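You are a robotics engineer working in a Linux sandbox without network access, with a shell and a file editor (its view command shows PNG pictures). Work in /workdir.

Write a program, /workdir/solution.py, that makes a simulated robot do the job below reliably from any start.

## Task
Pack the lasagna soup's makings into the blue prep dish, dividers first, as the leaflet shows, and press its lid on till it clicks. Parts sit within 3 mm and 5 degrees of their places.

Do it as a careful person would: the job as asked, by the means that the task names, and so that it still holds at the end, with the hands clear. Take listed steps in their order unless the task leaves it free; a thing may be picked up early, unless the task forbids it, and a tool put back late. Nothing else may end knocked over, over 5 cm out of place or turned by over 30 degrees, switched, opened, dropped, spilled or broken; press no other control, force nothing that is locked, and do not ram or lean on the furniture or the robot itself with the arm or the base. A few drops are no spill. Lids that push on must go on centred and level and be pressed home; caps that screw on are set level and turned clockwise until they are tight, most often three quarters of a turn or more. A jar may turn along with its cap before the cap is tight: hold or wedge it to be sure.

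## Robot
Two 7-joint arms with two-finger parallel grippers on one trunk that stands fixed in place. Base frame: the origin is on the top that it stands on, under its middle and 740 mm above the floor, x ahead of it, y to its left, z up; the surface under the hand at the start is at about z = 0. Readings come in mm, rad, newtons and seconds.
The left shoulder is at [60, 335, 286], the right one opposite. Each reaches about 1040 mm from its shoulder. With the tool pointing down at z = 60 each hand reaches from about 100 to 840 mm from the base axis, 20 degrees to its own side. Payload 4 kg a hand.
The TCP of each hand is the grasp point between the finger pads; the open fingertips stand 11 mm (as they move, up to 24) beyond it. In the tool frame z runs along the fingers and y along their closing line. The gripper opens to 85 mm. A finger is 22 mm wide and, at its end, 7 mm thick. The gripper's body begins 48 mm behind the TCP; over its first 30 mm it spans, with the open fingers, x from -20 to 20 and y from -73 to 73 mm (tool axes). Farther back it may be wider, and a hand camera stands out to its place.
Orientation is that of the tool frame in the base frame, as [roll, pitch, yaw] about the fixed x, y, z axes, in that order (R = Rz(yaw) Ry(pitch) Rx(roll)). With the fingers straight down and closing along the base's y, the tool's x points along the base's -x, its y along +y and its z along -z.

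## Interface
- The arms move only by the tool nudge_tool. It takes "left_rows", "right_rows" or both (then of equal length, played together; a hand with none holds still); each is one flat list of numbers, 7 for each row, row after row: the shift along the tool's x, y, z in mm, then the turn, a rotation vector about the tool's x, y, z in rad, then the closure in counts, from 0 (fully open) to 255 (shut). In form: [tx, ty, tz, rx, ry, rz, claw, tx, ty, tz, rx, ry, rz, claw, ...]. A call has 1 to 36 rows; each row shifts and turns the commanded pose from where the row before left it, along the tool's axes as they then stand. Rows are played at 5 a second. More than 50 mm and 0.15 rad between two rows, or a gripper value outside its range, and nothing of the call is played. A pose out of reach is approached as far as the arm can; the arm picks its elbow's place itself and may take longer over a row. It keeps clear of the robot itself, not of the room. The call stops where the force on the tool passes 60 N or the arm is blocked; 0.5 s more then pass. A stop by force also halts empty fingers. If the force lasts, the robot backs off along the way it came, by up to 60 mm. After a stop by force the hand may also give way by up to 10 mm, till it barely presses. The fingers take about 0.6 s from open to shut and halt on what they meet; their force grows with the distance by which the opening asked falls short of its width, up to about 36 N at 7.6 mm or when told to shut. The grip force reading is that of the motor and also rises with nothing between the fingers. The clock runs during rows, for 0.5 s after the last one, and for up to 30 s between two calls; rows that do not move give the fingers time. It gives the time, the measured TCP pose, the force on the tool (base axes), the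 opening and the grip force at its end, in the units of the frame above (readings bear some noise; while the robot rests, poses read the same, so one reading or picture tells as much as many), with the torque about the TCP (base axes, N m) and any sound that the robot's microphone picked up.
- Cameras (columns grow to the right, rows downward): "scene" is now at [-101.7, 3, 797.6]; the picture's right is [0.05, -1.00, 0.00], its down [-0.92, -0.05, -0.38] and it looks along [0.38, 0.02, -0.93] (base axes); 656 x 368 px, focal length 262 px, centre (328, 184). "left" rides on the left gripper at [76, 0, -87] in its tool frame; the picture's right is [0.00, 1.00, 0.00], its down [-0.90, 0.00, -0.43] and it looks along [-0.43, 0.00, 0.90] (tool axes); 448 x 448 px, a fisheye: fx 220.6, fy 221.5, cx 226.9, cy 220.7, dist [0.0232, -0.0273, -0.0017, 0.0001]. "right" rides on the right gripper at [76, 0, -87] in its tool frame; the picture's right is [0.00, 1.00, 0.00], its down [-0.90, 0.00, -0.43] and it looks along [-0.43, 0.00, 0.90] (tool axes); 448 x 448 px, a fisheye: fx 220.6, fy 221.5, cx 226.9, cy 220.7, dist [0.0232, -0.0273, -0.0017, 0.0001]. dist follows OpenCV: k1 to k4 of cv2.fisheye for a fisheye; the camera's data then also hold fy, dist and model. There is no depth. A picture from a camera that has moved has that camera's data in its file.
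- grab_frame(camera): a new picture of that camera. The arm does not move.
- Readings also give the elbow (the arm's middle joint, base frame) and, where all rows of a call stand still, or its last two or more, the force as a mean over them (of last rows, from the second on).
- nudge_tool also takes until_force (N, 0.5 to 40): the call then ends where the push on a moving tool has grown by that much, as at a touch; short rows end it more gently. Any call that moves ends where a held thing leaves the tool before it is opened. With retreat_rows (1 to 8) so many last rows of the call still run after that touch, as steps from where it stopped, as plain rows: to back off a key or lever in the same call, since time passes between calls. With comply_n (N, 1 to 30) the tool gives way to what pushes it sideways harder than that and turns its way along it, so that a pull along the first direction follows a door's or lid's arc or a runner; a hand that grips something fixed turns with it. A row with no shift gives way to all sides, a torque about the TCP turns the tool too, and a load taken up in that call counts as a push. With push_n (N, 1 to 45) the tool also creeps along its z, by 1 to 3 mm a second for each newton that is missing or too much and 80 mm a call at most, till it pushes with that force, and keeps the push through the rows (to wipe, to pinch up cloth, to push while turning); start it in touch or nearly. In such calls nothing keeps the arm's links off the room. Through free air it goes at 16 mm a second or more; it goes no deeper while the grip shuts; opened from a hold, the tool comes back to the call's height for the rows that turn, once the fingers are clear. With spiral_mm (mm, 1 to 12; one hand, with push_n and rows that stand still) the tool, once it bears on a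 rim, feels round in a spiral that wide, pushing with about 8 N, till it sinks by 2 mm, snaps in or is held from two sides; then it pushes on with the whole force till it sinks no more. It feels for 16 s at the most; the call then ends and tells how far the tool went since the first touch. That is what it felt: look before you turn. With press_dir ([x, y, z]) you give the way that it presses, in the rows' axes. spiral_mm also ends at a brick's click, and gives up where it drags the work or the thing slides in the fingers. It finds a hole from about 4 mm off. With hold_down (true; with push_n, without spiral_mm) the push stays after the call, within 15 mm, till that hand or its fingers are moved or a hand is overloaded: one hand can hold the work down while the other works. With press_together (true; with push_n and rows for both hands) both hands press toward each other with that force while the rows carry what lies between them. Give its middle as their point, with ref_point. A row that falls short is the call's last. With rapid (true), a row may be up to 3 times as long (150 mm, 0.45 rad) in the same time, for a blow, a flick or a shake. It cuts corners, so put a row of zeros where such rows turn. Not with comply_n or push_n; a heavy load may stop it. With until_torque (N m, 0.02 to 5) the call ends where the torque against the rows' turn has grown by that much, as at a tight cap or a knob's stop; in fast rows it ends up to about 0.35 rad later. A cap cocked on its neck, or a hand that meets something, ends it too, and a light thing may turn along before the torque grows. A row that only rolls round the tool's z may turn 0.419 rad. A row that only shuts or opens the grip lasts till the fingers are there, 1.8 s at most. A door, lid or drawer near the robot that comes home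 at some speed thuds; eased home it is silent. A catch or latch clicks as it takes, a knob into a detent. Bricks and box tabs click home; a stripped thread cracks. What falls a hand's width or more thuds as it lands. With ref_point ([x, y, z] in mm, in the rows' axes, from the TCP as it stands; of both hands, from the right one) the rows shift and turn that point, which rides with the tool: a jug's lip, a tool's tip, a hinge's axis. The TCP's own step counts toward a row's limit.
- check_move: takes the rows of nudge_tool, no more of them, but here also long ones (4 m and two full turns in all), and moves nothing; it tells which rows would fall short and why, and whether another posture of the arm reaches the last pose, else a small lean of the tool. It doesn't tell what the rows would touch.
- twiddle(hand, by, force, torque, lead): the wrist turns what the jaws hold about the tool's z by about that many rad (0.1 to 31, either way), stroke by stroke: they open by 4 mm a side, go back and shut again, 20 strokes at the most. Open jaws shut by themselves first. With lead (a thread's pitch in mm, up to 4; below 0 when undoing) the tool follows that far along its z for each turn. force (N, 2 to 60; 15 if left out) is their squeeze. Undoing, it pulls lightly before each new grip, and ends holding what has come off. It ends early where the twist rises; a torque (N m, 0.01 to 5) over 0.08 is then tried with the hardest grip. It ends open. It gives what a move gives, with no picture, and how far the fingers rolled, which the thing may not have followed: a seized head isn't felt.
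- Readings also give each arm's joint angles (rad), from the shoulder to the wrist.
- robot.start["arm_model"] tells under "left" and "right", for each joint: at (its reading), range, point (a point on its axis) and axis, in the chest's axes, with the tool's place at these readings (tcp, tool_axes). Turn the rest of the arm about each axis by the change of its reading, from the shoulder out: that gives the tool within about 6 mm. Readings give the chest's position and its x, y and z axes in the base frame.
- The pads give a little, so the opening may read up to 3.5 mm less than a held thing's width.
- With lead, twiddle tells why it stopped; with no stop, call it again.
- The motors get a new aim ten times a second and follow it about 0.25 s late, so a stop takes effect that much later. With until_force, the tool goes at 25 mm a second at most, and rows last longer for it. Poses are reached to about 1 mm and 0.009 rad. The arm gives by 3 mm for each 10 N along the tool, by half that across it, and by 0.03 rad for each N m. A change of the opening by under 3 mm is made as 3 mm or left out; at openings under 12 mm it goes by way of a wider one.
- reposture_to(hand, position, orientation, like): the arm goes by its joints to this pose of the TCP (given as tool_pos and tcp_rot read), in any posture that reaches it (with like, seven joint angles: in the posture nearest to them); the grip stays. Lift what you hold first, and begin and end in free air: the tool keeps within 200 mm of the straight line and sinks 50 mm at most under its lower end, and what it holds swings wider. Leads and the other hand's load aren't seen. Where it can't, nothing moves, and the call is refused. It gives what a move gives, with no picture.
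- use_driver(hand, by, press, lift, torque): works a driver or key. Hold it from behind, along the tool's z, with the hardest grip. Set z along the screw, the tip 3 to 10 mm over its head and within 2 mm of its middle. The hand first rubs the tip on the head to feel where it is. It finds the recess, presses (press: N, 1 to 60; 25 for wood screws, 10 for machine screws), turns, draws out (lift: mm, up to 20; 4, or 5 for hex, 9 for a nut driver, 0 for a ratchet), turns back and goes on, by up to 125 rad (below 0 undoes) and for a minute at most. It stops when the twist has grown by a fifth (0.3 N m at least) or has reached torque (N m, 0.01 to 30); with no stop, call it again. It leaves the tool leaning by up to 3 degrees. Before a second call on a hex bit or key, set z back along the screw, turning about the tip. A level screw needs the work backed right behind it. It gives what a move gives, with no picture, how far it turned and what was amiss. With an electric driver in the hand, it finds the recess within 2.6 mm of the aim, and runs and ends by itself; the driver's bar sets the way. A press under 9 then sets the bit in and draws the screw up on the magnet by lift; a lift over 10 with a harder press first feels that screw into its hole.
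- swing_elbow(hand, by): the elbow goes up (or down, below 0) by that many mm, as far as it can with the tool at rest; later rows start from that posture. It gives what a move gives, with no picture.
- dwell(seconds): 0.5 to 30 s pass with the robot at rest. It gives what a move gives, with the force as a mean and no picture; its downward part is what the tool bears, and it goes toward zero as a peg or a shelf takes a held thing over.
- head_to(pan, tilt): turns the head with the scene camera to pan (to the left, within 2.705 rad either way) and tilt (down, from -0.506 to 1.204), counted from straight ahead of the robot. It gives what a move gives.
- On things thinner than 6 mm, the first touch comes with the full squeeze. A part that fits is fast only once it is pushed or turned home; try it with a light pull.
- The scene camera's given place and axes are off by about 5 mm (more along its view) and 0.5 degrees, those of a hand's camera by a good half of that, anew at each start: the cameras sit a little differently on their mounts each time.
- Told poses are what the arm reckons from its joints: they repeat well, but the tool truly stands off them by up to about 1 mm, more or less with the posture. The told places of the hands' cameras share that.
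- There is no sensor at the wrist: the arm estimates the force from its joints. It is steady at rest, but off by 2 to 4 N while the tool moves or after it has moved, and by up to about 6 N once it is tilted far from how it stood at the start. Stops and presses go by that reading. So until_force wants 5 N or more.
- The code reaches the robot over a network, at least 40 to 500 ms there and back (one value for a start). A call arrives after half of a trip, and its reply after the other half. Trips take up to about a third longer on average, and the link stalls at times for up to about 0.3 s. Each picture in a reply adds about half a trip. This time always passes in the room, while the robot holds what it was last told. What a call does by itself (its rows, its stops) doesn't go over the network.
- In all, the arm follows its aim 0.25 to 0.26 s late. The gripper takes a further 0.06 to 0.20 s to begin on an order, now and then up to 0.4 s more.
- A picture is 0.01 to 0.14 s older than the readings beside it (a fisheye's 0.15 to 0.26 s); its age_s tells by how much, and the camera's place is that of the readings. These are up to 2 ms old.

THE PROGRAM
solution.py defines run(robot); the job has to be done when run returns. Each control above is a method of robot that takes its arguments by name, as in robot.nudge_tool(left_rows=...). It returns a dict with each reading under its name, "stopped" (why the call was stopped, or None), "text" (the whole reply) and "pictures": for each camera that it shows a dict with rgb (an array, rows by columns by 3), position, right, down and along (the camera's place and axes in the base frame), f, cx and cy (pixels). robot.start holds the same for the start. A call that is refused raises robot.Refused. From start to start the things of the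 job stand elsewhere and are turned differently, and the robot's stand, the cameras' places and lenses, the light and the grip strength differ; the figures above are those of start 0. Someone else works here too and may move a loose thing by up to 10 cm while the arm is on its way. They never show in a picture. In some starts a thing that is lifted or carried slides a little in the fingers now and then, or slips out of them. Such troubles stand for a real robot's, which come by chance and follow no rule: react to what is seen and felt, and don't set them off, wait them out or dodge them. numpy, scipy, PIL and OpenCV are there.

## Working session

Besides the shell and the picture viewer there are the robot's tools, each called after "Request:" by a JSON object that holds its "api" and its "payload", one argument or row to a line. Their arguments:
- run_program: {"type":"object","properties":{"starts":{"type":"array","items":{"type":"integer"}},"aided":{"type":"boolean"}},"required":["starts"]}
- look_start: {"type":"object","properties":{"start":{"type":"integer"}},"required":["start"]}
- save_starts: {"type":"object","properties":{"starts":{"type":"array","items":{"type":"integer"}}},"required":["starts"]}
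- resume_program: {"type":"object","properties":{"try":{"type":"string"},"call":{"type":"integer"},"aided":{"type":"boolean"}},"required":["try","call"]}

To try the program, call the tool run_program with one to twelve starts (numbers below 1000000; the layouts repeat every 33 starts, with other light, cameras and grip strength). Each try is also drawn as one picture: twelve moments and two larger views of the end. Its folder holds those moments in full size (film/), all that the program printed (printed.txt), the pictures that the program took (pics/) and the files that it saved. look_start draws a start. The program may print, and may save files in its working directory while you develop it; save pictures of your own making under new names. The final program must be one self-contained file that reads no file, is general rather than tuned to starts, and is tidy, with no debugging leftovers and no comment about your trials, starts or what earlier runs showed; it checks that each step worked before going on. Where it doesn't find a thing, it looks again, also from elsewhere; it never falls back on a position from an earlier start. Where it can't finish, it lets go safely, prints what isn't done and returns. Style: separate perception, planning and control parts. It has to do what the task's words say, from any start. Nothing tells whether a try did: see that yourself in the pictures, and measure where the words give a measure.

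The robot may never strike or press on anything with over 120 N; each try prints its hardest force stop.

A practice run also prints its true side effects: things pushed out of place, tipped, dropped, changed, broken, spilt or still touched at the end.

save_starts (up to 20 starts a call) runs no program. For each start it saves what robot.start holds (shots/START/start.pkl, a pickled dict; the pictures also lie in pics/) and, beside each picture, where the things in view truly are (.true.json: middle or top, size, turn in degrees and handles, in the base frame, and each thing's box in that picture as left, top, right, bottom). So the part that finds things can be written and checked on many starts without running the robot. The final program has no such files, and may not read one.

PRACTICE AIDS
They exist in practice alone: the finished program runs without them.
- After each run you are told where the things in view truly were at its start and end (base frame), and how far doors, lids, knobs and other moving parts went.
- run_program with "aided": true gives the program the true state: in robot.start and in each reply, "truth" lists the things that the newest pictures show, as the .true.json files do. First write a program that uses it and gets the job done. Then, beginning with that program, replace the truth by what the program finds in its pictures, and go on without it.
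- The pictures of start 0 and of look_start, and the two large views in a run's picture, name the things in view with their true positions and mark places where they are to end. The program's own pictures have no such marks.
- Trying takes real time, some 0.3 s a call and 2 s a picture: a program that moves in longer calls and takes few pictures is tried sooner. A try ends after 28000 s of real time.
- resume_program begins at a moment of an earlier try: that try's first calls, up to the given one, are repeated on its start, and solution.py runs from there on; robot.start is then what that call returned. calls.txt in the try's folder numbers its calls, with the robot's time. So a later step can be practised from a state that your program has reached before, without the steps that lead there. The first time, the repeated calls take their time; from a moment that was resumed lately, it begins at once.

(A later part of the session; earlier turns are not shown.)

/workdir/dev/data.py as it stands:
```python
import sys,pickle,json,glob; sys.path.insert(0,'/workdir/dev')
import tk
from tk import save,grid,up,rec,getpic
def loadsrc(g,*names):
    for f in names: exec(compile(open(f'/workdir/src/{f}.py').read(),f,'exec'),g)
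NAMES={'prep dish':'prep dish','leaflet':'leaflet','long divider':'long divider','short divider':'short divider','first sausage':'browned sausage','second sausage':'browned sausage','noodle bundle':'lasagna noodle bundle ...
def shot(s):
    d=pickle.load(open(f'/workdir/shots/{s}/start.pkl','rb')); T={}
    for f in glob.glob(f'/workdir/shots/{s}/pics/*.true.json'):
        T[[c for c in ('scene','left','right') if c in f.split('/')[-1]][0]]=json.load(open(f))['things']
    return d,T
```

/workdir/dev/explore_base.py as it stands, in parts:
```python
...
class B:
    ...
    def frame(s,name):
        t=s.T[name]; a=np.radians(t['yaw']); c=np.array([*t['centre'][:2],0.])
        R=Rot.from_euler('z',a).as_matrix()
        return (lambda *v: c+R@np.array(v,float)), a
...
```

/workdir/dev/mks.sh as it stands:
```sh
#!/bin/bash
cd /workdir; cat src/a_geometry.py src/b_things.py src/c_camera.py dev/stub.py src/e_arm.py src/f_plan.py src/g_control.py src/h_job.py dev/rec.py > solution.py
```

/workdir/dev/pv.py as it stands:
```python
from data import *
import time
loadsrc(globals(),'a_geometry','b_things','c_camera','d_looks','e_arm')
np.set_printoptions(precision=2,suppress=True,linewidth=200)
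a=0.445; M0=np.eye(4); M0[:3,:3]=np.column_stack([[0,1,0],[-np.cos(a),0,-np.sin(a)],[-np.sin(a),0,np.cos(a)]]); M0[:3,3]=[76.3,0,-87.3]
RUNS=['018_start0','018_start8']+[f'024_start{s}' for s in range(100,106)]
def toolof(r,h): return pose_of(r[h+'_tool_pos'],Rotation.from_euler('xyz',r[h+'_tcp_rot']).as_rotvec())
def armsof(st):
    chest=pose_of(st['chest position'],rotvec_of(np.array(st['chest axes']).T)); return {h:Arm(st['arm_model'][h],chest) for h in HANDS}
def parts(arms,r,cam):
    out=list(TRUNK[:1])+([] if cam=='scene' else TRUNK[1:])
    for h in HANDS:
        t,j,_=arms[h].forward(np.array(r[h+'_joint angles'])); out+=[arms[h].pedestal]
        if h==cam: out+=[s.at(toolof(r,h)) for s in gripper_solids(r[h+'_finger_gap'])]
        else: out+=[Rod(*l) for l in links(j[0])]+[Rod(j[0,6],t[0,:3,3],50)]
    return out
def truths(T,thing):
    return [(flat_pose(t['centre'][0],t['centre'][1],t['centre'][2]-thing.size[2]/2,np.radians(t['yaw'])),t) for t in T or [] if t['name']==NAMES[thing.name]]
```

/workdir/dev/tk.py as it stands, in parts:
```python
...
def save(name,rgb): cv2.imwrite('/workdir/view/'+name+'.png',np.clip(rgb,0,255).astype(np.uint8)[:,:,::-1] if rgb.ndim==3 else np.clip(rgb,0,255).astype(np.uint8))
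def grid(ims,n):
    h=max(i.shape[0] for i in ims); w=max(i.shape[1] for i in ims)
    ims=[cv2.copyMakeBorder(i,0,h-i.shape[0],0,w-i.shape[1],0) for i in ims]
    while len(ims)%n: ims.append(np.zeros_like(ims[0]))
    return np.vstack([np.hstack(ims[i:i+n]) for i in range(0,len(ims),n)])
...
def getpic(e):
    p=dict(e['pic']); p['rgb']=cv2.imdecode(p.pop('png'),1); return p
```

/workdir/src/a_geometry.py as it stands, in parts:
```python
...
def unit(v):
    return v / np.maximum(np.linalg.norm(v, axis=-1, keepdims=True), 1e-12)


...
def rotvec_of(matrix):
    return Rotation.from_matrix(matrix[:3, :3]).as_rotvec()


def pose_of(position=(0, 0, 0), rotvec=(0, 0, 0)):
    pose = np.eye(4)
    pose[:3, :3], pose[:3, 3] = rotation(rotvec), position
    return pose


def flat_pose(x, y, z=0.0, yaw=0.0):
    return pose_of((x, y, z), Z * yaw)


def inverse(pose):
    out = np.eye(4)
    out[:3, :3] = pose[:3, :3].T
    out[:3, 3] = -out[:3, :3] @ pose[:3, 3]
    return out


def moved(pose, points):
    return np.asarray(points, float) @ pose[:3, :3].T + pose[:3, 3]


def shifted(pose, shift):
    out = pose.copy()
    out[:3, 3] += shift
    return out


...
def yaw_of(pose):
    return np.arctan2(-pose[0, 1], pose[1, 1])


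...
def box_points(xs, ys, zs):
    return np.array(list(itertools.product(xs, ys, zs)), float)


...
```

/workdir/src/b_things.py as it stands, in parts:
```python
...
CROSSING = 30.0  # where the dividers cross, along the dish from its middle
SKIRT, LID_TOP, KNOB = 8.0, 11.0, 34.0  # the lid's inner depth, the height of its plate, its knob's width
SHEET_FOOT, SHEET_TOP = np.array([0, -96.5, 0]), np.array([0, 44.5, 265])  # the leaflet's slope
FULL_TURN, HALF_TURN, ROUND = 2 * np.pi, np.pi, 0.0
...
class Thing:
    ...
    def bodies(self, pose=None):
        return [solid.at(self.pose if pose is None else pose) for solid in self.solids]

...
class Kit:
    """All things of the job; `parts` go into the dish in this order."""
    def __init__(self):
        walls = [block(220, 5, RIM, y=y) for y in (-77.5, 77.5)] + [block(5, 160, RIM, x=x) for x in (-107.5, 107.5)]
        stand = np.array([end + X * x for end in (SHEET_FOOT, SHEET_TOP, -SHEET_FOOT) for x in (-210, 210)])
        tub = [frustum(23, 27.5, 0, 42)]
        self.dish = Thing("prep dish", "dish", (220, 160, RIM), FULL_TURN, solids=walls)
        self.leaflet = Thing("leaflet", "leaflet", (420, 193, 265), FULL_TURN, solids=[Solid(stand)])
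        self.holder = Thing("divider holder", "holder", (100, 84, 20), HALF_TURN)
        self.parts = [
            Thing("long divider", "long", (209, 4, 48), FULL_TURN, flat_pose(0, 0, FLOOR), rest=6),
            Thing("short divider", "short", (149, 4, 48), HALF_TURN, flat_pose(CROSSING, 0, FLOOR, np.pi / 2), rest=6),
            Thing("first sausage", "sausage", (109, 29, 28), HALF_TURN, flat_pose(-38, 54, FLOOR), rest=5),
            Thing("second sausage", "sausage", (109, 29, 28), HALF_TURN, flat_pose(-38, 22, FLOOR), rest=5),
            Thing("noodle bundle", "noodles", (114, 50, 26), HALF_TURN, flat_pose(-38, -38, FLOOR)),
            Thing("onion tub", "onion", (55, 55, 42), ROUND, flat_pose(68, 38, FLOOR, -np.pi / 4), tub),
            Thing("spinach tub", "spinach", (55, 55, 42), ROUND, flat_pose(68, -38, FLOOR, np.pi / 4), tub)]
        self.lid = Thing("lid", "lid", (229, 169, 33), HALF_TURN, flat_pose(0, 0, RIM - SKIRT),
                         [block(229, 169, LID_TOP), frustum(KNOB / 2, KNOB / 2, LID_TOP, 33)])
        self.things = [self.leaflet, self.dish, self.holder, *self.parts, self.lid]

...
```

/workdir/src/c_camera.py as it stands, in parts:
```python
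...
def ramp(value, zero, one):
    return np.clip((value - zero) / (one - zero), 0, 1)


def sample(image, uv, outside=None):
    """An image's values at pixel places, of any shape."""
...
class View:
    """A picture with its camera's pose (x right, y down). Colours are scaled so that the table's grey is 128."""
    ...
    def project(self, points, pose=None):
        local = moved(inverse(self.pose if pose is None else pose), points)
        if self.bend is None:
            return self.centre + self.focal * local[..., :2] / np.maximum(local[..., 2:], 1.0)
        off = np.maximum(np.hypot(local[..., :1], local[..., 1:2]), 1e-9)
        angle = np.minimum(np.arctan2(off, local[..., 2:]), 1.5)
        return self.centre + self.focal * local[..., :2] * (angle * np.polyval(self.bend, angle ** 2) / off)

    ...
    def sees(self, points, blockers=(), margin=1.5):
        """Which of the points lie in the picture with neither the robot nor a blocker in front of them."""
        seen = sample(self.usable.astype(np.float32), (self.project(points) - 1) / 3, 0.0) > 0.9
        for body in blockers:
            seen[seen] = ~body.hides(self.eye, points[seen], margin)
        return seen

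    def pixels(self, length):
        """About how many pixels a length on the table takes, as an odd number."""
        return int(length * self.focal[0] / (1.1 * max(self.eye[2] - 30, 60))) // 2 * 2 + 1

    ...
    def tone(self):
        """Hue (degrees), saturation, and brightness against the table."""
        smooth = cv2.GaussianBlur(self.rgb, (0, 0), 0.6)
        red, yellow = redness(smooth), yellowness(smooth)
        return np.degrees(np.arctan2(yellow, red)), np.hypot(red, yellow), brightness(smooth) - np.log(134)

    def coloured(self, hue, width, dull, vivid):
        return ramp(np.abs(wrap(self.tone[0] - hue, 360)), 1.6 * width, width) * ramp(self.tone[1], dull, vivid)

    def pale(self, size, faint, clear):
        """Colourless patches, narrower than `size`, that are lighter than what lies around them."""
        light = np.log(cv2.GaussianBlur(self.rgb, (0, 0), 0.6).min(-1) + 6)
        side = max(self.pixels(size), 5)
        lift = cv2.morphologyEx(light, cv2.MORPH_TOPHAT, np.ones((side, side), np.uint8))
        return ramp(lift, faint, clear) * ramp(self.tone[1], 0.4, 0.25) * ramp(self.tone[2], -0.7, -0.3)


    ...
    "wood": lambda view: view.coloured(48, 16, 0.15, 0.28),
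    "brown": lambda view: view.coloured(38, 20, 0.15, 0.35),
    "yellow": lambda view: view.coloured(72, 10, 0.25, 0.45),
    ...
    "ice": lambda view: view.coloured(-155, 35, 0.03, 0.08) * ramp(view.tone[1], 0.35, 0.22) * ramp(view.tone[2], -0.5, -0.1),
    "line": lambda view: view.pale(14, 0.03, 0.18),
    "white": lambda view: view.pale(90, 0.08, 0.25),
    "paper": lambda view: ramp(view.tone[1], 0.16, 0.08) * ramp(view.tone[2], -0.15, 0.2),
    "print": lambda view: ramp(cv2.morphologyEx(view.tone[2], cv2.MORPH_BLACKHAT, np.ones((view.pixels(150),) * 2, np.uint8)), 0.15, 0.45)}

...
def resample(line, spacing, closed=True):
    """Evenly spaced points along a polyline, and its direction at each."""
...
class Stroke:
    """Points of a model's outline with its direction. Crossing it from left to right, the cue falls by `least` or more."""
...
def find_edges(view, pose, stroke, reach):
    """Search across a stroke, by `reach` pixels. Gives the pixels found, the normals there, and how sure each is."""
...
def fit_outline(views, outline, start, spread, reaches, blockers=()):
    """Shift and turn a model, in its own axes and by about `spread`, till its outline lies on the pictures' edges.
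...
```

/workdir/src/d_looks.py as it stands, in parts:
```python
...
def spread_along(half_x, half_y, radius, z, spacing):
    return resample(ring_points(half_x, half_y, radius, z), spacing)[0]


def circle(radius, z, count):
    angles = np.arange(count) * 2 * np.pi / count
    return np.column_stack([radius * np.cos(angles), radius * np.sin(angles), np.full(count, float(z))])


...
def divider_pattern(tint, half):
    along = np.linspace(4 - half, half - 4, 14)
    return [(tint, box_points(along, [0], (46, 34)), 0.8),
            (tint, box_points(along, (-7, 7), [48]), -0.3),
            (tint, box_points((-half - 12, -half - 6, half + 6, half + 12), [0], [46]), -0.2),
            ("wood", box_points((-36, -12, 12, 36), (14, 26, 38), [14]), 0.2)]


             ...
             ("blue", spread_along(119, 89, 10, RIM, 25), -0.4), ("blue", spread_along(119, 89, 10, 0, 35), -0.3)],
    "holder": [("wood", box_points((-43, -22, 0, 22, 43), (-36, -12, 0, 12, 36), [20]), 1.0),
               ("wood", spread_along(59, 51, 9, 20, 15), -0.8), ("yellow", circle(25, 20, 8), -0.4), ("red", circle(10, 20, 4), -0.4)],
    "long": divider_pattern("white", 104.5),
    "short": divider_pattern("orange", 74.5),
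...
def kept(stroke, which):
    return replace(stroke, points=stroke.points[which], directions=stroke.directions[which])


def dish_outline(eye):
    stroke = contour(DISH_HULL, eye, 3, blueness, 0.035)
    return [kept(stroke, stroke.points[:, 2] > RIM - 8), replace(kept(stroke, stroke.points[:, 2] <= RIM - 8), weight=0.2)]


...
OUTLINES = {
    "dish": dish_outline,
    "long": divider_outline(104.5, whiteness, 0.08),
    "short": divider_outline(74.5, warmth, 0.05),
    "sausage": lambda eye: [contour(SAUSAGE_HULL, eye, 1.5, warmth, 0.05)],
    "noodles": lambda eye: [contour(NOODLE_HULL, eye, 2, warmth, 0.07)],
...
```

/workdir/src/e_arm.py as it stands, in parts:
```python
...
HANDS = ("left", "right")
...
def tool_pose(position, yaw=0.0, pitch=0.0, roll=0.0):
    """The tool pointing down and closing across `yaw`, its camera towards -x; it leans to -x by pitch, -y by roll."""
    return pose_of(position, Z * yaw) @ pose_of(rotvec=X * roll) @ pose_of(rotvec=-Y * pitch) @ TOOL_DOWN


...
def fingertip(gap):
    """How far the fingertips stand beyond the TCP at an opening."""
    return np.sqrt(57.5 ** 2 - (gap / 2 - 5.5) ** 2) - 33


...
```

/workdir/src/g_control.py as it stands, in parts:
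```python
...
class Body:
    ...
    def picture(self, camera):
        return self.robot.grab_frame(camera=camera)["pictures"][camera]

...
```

View /workdir/view/a.png

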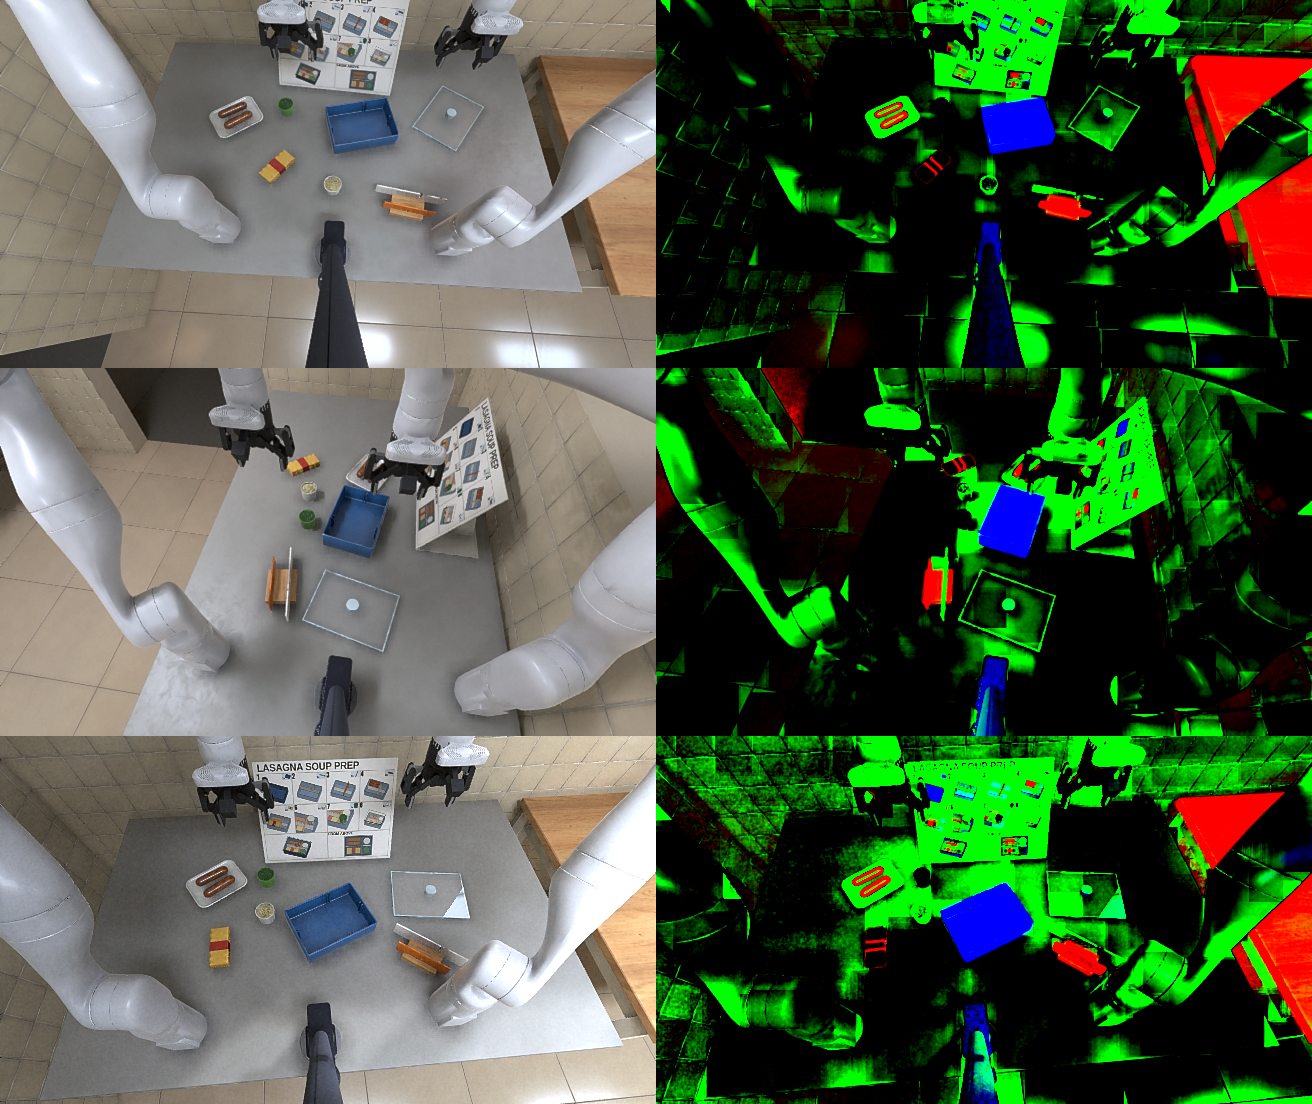

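```bash
cd /workdir; python - <<'E'
s=open('src/c_camera.py').read()
s=s.replace('''    "brown": lambda view: view.coloured(38, 20, 0.15, 0.35),''','''    "brown": lambda view: view.morphed(view.coloured(38, 20, 0.15, 0.35) * ramp(view.tone[2], 0.15, -0.1), cv2.MORPH_CLOSE, 8),''')
s=s.replace('''    "white": lambda view: view.pale(90, 0.08, 0.25),''','''    "white": lambda view: view.pale(90, 0.08, 0.25) * ramp(view.tone[2], -0.05, 0.15),''')
s=s.replace('''ramp(cv2.morphologyEx(view.tone[2], cv2.MORPH_BLACKHAT, np.ones((view.pixels(150),) * 2, np.uint8)), 0.15, 0.45)}''','''ramp(view.morphed(view.tone[2], cv2.MORPH_BLACKHAT, 150), 0.15, 0.45)}''')
s=s.replace('''        side = max(self.pixels(size), 5)
        lift = cv2.morphologyEx(light, cv2.MORPH_TOPHAT, np.ones((side, side), np.uint8))
        return ramp(lift, faint, clear) * ramp''','''        return ramp(self.morphed(light, cv2.MORPH_TOPHAT, size), faint, clear) * ramp''')
s=s.replace('''    def coloured(self''','''    def morphed(self, image, operation, size):
        return cv2.morphologyEx(image, operation, np.ones((max(self.pixels(size), 3),) * 2, np.uint8))

    def coloured(self''')
s=s.replace("view.pale(14, 0.03, 0.18)","view.pale(16, 0.03, 0.18)")
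open('src/c_camera.py','w').write(s)
s=open('src/d_looks.py').read()
s=s.replace('''    "holder": [("wood", box_points((-43, -22, 0, 22, 43), (-36, -12, 0, 12, 36), [20]), 1.0),
               ("wood", spread_along(59, 51, 9, 20, 15), -0.8), ("yellow", circle(25, 20, 8), -0.4), ("red", circle(10, 20, 4), -0.4)],
''','''    "holder": [("orange", box_points(np.linspace(-70, 70, 12), [-SLOT], (52, 40)), 0.5),
               ("wood", box_points((-43, -22, 0, 22, 43), (-36, -10, 0, 10, 36), [20]), 0.4),
               ("white", box_points(np.linspace(-100, 100, 14), [SLOT], [52]), 0.2),
               ("wood", spread_along(88, 55, 9, 20, 20), -0.4), ("wood", box_points((-70, -60, 60, 70), (0, SLOT), [30]), -0.2)],
''')
s=s.replace('divider_pattern("white", 104.5)','divider_pattern("line", 104.5)')
open('src/d_looks.py','w').write(s)
s=open('src/b_things.py').read()
s=s.replace("SKIRT, LID_TOP","SLOT = 24.0  # from the holder's middle to each of its slots\nSKIRT, LID_TOP",1)
s=s.replace('(100, 84, 20), HALF_TURN)','(100, 84, 20), FULL_TURN)')
open('src/b_things.py','w').write(s)
E
cat > src/d_eyes.py <<'E'

# ======================================================================================================
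# Perception: finding and measuring the things
# ======================================================================================================

MOUNT = pose_of((76.3, 0, -87.3), -Y * 0.445) @ flat_pose(0, 0, 0, np.pi / 2)  # a hand's camera in the tool frame


def pad_outline(gap):
    """The edges of the finger pads that a hand's camera sees, in the tool frame."""
    side, tip = gap / 2, fingertip(gap)
    lines = np.array([((11, 1.2, -34), (11, 1.2, -3)), ((11, 7.5, -12), (11, 7.5, -34)), ((9, 0, 0), (-8, 0, 0)),
                      ((-11, 0, -4), (-11, 0, -33)), ((11, 6.5, -37.5), (11, 2.5, -37.5))]) + [0, side, tip]
    pieces = [resample(line, 1.0, False) for line in (*lines, *lines[:, ::-1] * [1, -1, 1])]
    return [Stroke(*map(np.vstack, zip(*pieces)), darkness, 0.12)]


def measure_mount(picture, gap):
    """Where a hand's camera really sits on its tool, going by the fingers in its picture."""
    view = View(picture, shifted(tool_pose((300, 0, 300)) @ MOUNT, 0))
    pads = inverse(MOUNT)

    def outline(_):
        return [replace(stroke, points=moved(pads, stroke.points), directions=stroke.directions @ pads[:3, :3].T)
                for stroke in pad_outline(gap)]
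    fit = fit_outline([view], outline, view.pose, (2, 2, 3, 0.003, 0.003, 0.003), (14, 10, 6, 3, 2, 2))
    return MOUNT @ inverse(fit.pose) @ view.pose if fit.support > 0.4 else MOUNT
E
cat > dev/s3.py <<'E'
from pv import *
loadsrc(globals(),'d_eyes')
print(MOUNT-M0)
for run in RUNS:
    R=rec(run); arms=armsof(R['start']); kit=Kit()
    mo={h:measure_mount(R['start']['pictures'][h],R['start'][h+'_finger_gap']) for h in HANDS}
    print(run,[(np.round((inverse(MOUNT)@mo[h])[:3,3],1),np.round(1000*rotvec_of(inverse(MOUNT)@mo[h]),1)) for h in HANDS])
    E={}
    for e in R['events']:
        if e['kind']=='follow' and e['name']=='prep dish':
            p=R['pics'][e['pic']]; h=p['camera']; r=p['readings']; T=toolof(r,h); pic=getpic(p)
            tr=truths(p['truth'],kit.dish)
            if not tr or (p['load'] and p['load'][0]=='lid'): continue
            bl=[]
            if p['load']:
                t=[t for t in kit.things if t.name==p['load'][0]][0]; bl=t.bodies(T@inverse(p['load'][2]))
            told=View(pic).pose
            for k,pose in enumerate((told,T@MOUNT,told@inverse(MOUNT)@mo[h],T@mo[h])):
                v=View(pic,pose,parts(arms,r,h))
                f=fit_outline([v],OUTLINES['dish'],tr[0][0],(5,5,0,0,0,.05),(8,5,3,2),bl)
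                E.setdefault((h,k),[]).append([*(f.pose-tr[0][0])[:2,3],np.degrees(yaw_of(inverse(tr[0][0])@f.pose)),f.support])
    for k,a in sorted(E.items()):
        a=np.array(a)
        if len(a)>3: print('  ',k,len(a),a.mean(0),a.std(0))
E
cd dev; python s3.py
```

```text
[[0. 0. 0. 0.]
 [0. 0. 0. 0.]
 [0. 0. 0. 0.]
 [0. 0. 0. 0.]]
018_start0 [(array([ 0.7, -0.4, -1.2]), array([0. , 2.3, 2.5])), (array([ 0.1, -1.7, -2.4]), array([0.3, 0.3, 0.8]))]
   ('left', 0) 12 [ 0.12  1.53 -0.34  0.46] [1.34 2.33 0.91 0.08]
   ('left', 1) 12 [-0.13  0.08 -0.34  0.49] [1.13 2.1  0.78 0.11]
   ('left', 2) 12 [1.43 1.42 0.04 0.52] [1.14 1.33 1.03 0.07]
   ('left', 3) 12 [ 0.87  0.04 -0.33  0.59] [0.78 0.95 0.71 0.1 ]
   ('right', 0) 19 [ 0.39 -1.59 -0.19  0.59] [1.42 2.02 0.32 0.11]
   ('right', 1) 19 [-0.92 -1.33 -0.26  0.52] [1.6  2.09 0.42 0.1 ]
   ('right', 2) 19 [ 2.09 -0.31 -0.31  0.71] [0.77 0.87 0.29 0.08]
   ('right', 3) 19 [ 0.73 -0.16 -0.25  0.62] [0.79 0.86 0.23 0.09]
018_start8 [(array([-1.2,  1.2,  1.4]), array([-0.8,  0. ,  0.9])), (array([ 2.2,  0.1, -0.5]), array([-0.4,  1.7,  2. ]))]
   ('left', 0) 13 [-1.88 -1.34  0.    0.76] [1.36 1.56 0.14 0.11]
   ('left', 1) 13 [-0.62 -1.56 -0.08  0.8 ] [1.16 1.64 0.18 0.11]
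   ('left', 2) 13 [-1.82 -1.01 -0.3   0.6 ] [0.83 0.66 0.33 0.07]
   ('left', 3) 13 [-0.71 -1.17 -0.18  0.73] [0.61 0.51 0.25 0.09]
   ('right', 0) 18 [0.74 2.55 0.19 0.6 ] [1.99 1.64 0.37 0.06]
   ('right', 1) 18 [0.55 1.8  0.26 0.6 ] [2.18 1.79 0.42 0.07]
   ('right', 2) 18 [ 1.09  1.05 -0.05  0.72] [0.57 1.15 0.36 0.05]
   ('right', 3) 18 [0.9  0.11 0.02 0.64] [0.72 1.25 0.3  0.07]
024_start100 [(array([-1.7,  1.4, -0.3]), array([-0.6, -0.7, -1. ])), (array([ 4.4,  1.8, -1.1]), array([-0.2,  1. , -1.8]))]
   ('left', 0) 10 [-0.42  1.23  0.84  0.47] [0.87 1.18 0.54 0.08]
   ('left', 1) 10 [-1.63  2.88  1.19  0.51] [1.12 1.5  0.69 0.06]
   ('left', 2) 10 [-0.14  2.02  1.23  0.57] [0.83 2.24 0.61 0.04]
   ('left', 3) 10 [-1.21  2.16  0.98  0.66] [1.06 2.45 0.45 0.07]
024_start101 [(array([ 3.8, -0.2, -1.6]), array([-0.6,  1.1, -1.4])), (array([-0.6, -0.5, -2.8]), array([0.4, 2.1, 3.5]))]
   ('left', 0) 41 [ 2.65  5.27 -2.35  0.47] [3.04 1.2  1.62 0.06]
   ('left', 1) 41 [ 1.78  4.46 -0.88  0.59] [2.34 1.26 0.51 0.05]
   ('left', 2) 41 [ 1.79  2.47 -0.81  0.61] [1.43 0.94 0.51 0.06]
   ('left', 3) 41 [ 2.03  1.43 -1.17  0.67] [1.42 0.98 0.55 0.06]
024_start102 [(array([-1.3,  1.2,  1.2]), array([-0.4,  0.9,  2.6])), (array([1.5, 0.5, 1.6]), array([-0.7,  1.1,  0.6]))]
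   ('left', 0) 48 [1.78 0.94 0.69 0.69] [0.45 1.72 0.35 0.08]
   ('left', 1) 48 [1.73 0.28 0.51 0.76] [0.45 1.16 0.35 0.08]
   ('left', 2) 48 [ 1.07 -0.7   0.53  0.67] [0.66 1.37 0.44 0.08]
   ('left', 3) 48 [ 0.98 -1.43  0.37  0.73] [0.6  0.92 0.36 0.1 ]
024_start103 [(array([ 2.7, -3. , -1.8]), array([ 0.9,  1.4, -0.7])), (array([-0.3, -0.6,  1.1]), array([-0.2,  0.7,  0.2]))]
   ('left', 0) 26 [-2.15  2.89 -0.49  0.72] [4.99 3.45 0.73 0.16]
   ('left', 1) 26 [-1.09  1.68 -0.3   0.76] [5.22 3.31 0.44 0.15]
   ('left', 2) 26 [-2.    1.53 -0.56  0.77] [1.   1.37 0.31 0.13]
   ('left', 3) 26 [-0.85  0.51 -0.48  0.83] [1.16 1.33 0.27 0.11]
024_start104 [(array([2.9, 2.1, 0. ]), array([-0.9,  1.6, -1.4])), (array([-0.6, -2.8, -2.6]), array([-0.1,  0.7,  1.9]))]
024_start105 [(array([-2.8,  0.9,  0.7]), array([-0. , -0.1,  0.2])), (array([-0.5,  0.7,  5.1]), array([-0.1,  0.1, -1.3]))]
   ('left', 0) 34 [-2.42  0.38 -0.26  0.72] [3.15 2.12 0.53 0.09]
   ('left', 1) 34 [-0.68  0.39 -0.31  0.76] [3.03 1.82 0.44 0.09]
   ('left', 2) 34 [-2.67  0.13 -0.33  0.76] [0.83 1.76 0.45 0.09]
   ('left', 3) 34 [-0.91  0.2  -0.39  0.79] [0.76 1.5  0.4  0.1 ]
```

```bash
cd /workdir/dev; cat >> pv.py <<'E'
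loadsrc(globals(),'d_eyes')
_M={}
def mounts(run):
    R=rec(run)
    if run not in _M: _M[run]={h:measure_mount(R['start']['pictures'][h],R['start'][h+'_finger_gap']) for h in HANDS},armsof(R['start'])
    return _M[run]
def getview(run,i):
    R=rec(run); p=R['pics'][i]; h=p['camera']; r=p['readings']; mo,arms=mounts(run)
    if h=='scene': return View(getpic(p),None,parts(arms,r,h))
    T=toolof(r,h); return View(getpic(p),T@mo[h],parts(arms,r,h),T)
def overlay(v,outline,pose,bl=(),f=4,reach=2,crop=True,gain=1.):
    im=up(255*(v.rgb*gain/255).clip(0,1)**.8,f).clip(0,255).astype(np.uint8).copy(); U=[]
    for st in outline(moved(inverse(pose),v.eye)):
        ok=v.sees(moved(pose,st.points),bl)
        if not ok.any(): continue
        st=kept(st,ok); fo,n,w=find_edges(v,pose,st,reach); uv=v.project(moved(pose,st.points)); U.append(uv)
        for a,b,k in zip(uv,fo,w):
            cv2.circle(im,tuple(np.int32((a+.5)*f-.5)),1,(255,0,0),-1)
            if k>0: cv2.circle(im,tuple(np.int32((b+.5)*f-.5)),1,(0,255,0),-1)
    if crop and U:
        U=np.vstack(U); lo=np.maximum((U.min(0)-8)*f,0).astype(int); hi=((U.max(0)+8)*f).astype(int); im=im[lo[1]:hi[1],lo[0]:hi[0]]
    return im
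def loadbodies(run,i,kit):
    p=rec(run)['pics'][i]
    if not p['load']: return []
    t=[t for t in kit.things if t.name==p['load'][0]][0]; return t.bodies(toolof(p['readings'],p['load'][1])@inverse(p['load'][2]))
E
cat > s4.py <<'E'
from pv import *
ims=[]; kit=Kit()
for run,i in (('018_start0',6),('018_start0',11),('024_start101',6),('024_start105',6)):
    v=getview(run,i); bl=loadbodies(run,i,kit); tr=truths(rec(run)['pics'][i]['truth'],kit.dish)[0][0]
    for sp in ((5,5,0,0,0,.05),(5,5,3,.01,.01,.05)):
        f=fit_outline([v],OUTLINES['dish'],tr,sp,(8,5,3,2),bl); d=inverse(tr)@f.pose; print(run,i,d[:3,3],rotvec_of(d)*1000,f.support,f.spread*[1,1,1,1e3,1e3,1e3])
    ims.append(overlay(v,OUTLINES['dish'],f.pose,bl,gain=1.5))
save('a',grid(ims,2))
E
python s4.py
```

```text
018_start0 6 [-0.66  0.42  0.  ] [ 0.    0.   -0.31] 0.554140127388535 [0.12 0.2  0.   0.   0.   2.25]
018_start0 6 [ 0.09  1.37 -4.17] [-6.29  5.85 -4.71] 0.8930817610062893 [0.22 0.16 0.27 8.62 4.22 2.04]
018_start0 11 [-0.24  0.92  0.  ] [ 0.    0.   -1.49] 0.6327433628318584 [0.16 0.14 0.   0.   0.   2.66]
018_start0 11 [-1.36  1.27 -1.73] [ 4.98 -1.42 -8.18] 0.762114537444934 [0.2  0.14 0.18 3.92 3.25 1.83]
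024_start101 6 [0.47 0.46 0.  ] [  0.     0.   -10.35] 0.7898089171974523 [0.13 0.17 0.   0.   0.   2.44]
024_start101 6 [ 1.69  1.22 -2.74] [ -5.06 -18.47 -15.16] 0.75 [0.27 0.2  0.37 9.21 5.34 2.61]
024_start105 6 [-0.95  0.57  0.  ] [0.   0.   5.73] 0.7468354430379747 [0.11 0.14 0.   0.   0.   1.84]
024_start105 6 [-0.61 -0.48 -1.94] [3.53 3.74 6.52] 0.810126582278481 [0.22 0.18 0.27 8.73 5.59 2.5 ]
```

View /workdir/view/a.png

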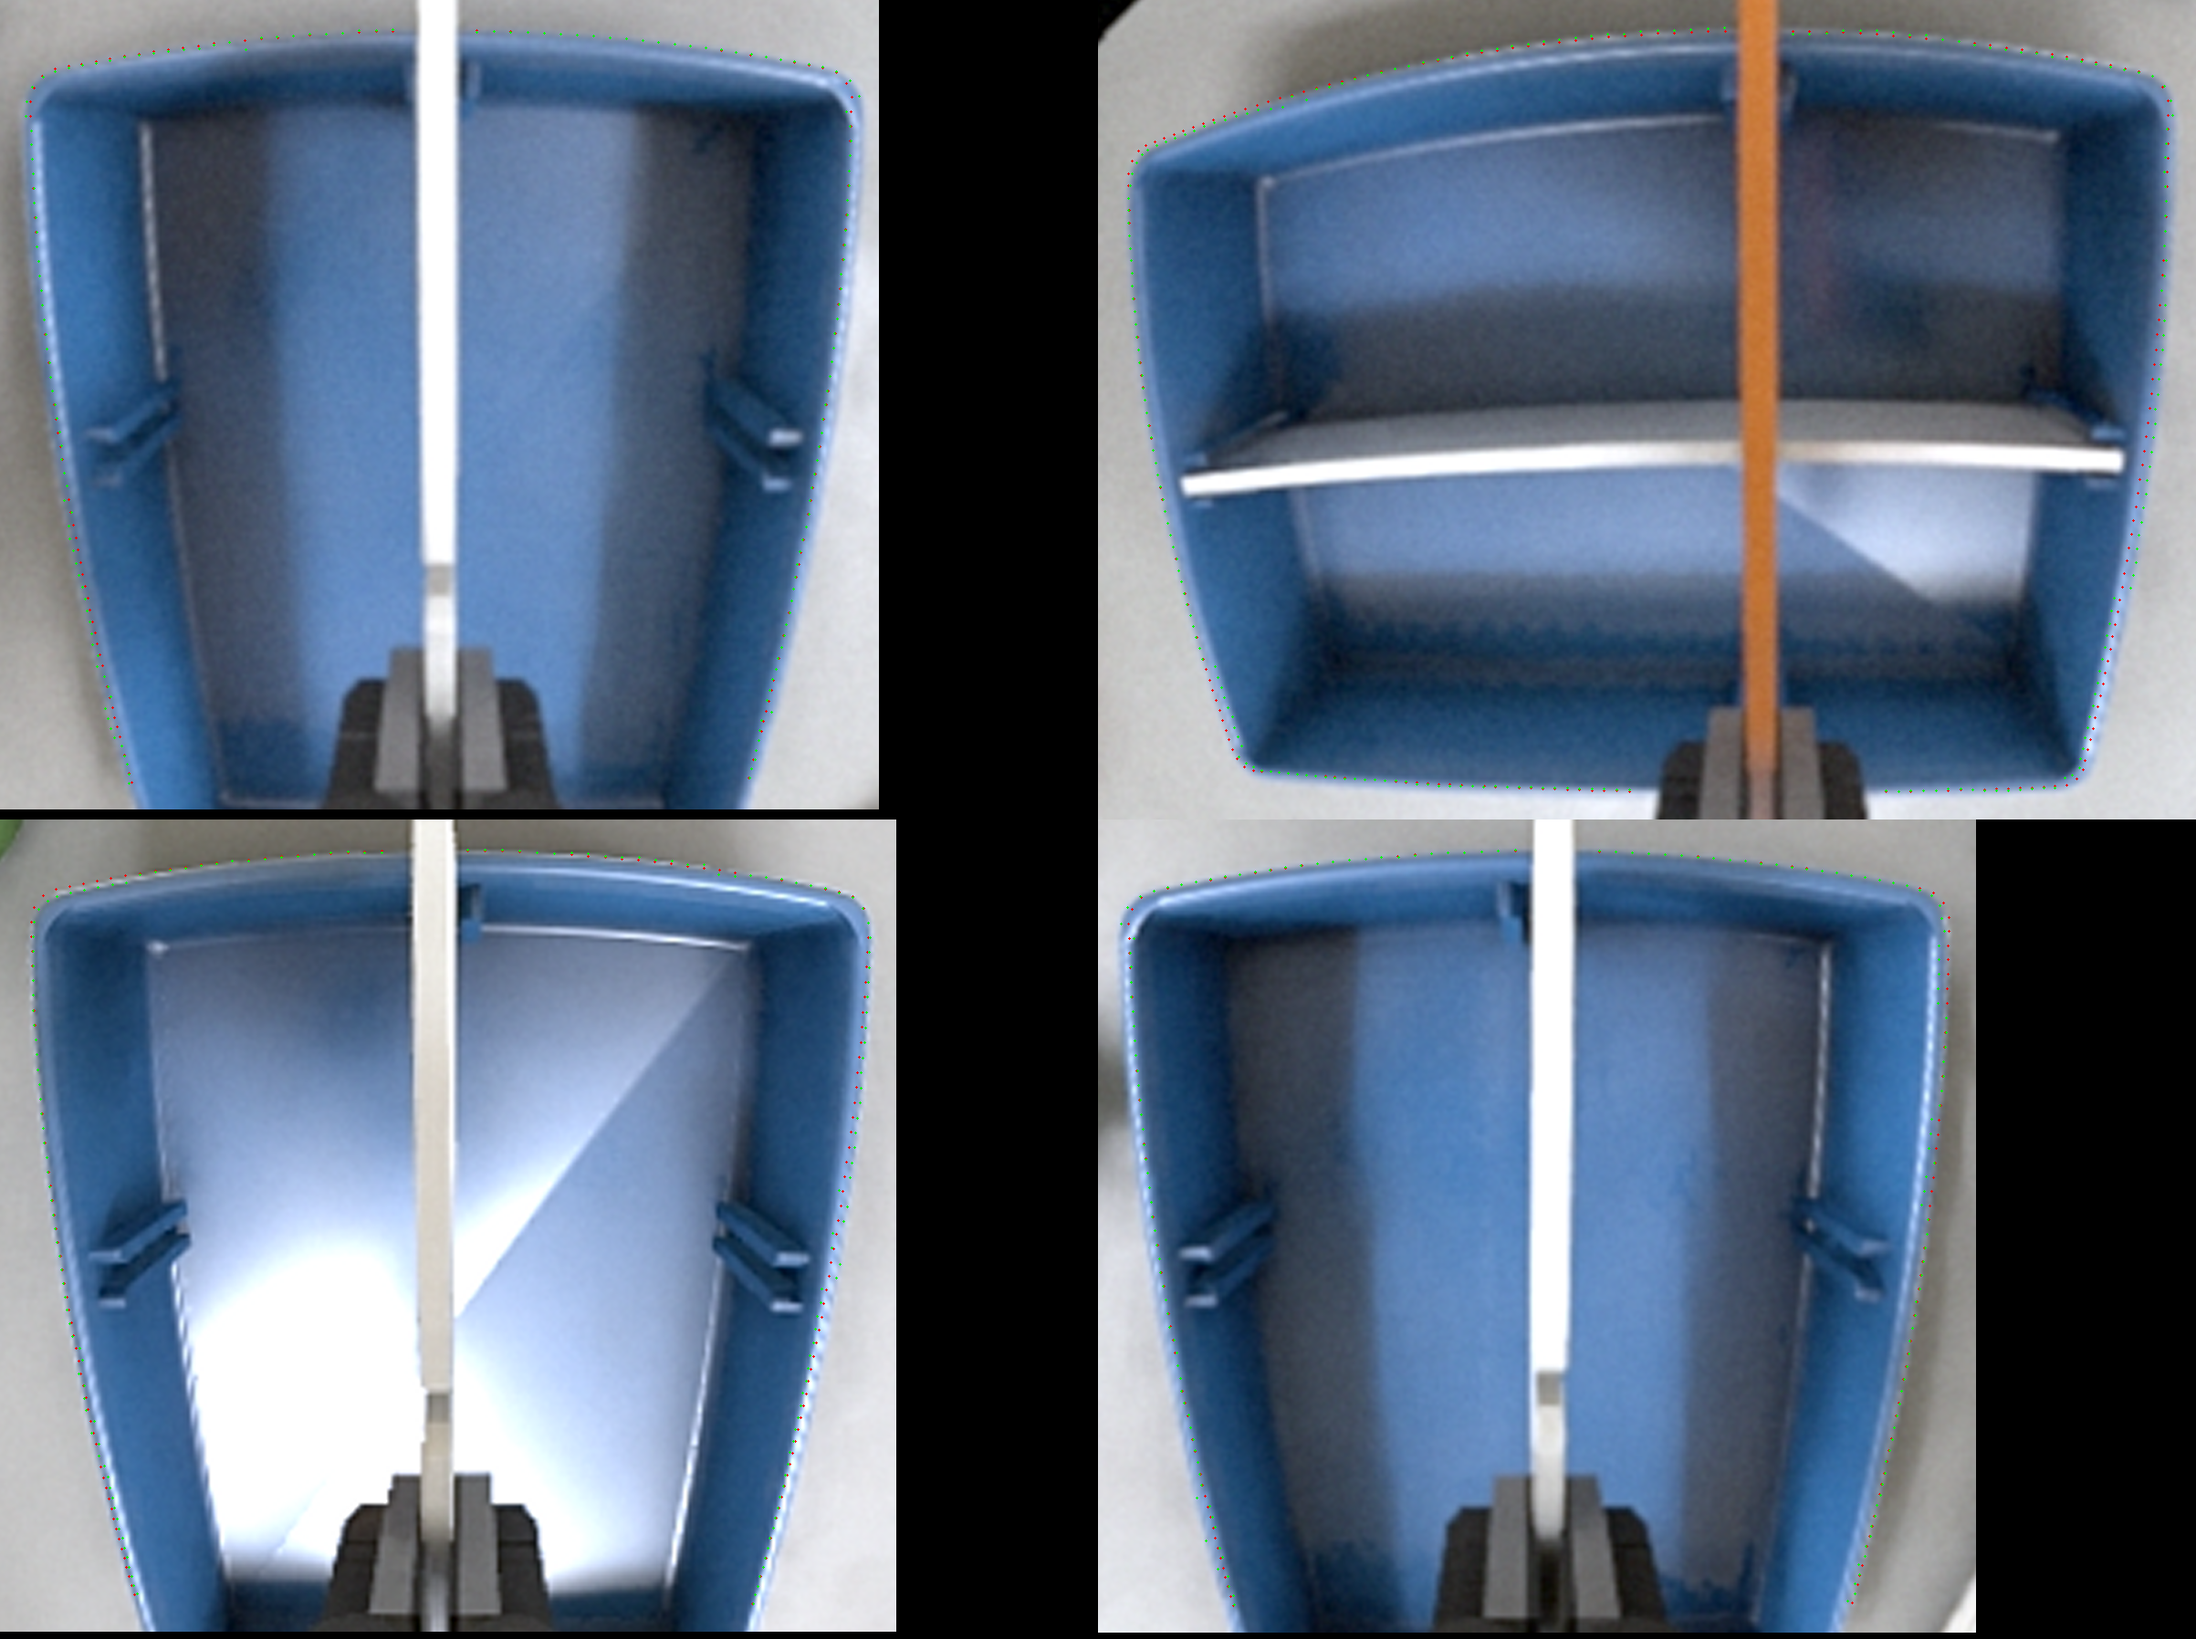

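```bash
cd /workdir/dev; cat > s5.py <<'E'
from pv import *
kit=Kit(); ims=[]
for run,i in (('018_start0',6),('018_start0',11),('024_start101',6),('024_start105',6),('024_start102',6),('018_start8',6)):
    v=getview(run,i); bl=loadbodies(run,i,kit); tr=truths(rec(run)['pics'][i]['truth'],kit.dish)[0][0]
    f=fit_outline([v],OUTLINES['dish'],tr,(5,5,1,.003,.003,.05),(8,5,3,2),bl)
    st=dish_outline(moved(inverse(f.pose),v.eye))[0]; st=kept(st,v.sees(moved(f.pose,st.points),bl))
    uv=v.project(moved(f.pose,st.points)); al=unit(v.project(moved(f.pose,st.points+.5*st.directions))-uv); n=np.column_stack([-al[:,1],al[:,0]])
    off=np.arange(-10,8,.25); g=uv[:,None,None]+off[:,None,None]*n[:,None,None]+np.array([-1,0,1.])[:,None]*al[:,None,None]
    pr=sample(v.rgb,g).mean(2).transpose(1,0,2); lin=255*(pr/255)**2.2
    c1=(pr[...,2]-pr[...,0])*3+30; c2=(lin[...,2]-lin[...,0])*4+30
    im=np.vstack([pr*1.3,np.dstack([c1]*3),np.dstack([c2]*3)]); im=cv2.resize(im,None,fx=3,fy=2,interpolation=0)
    for k in range(3): im[(k*72+40)*2,::6]=(255,0,0)
    ims.append(im)
save('a',grid(ims,3))
E
python s5.py
```

```text
(no output)
```

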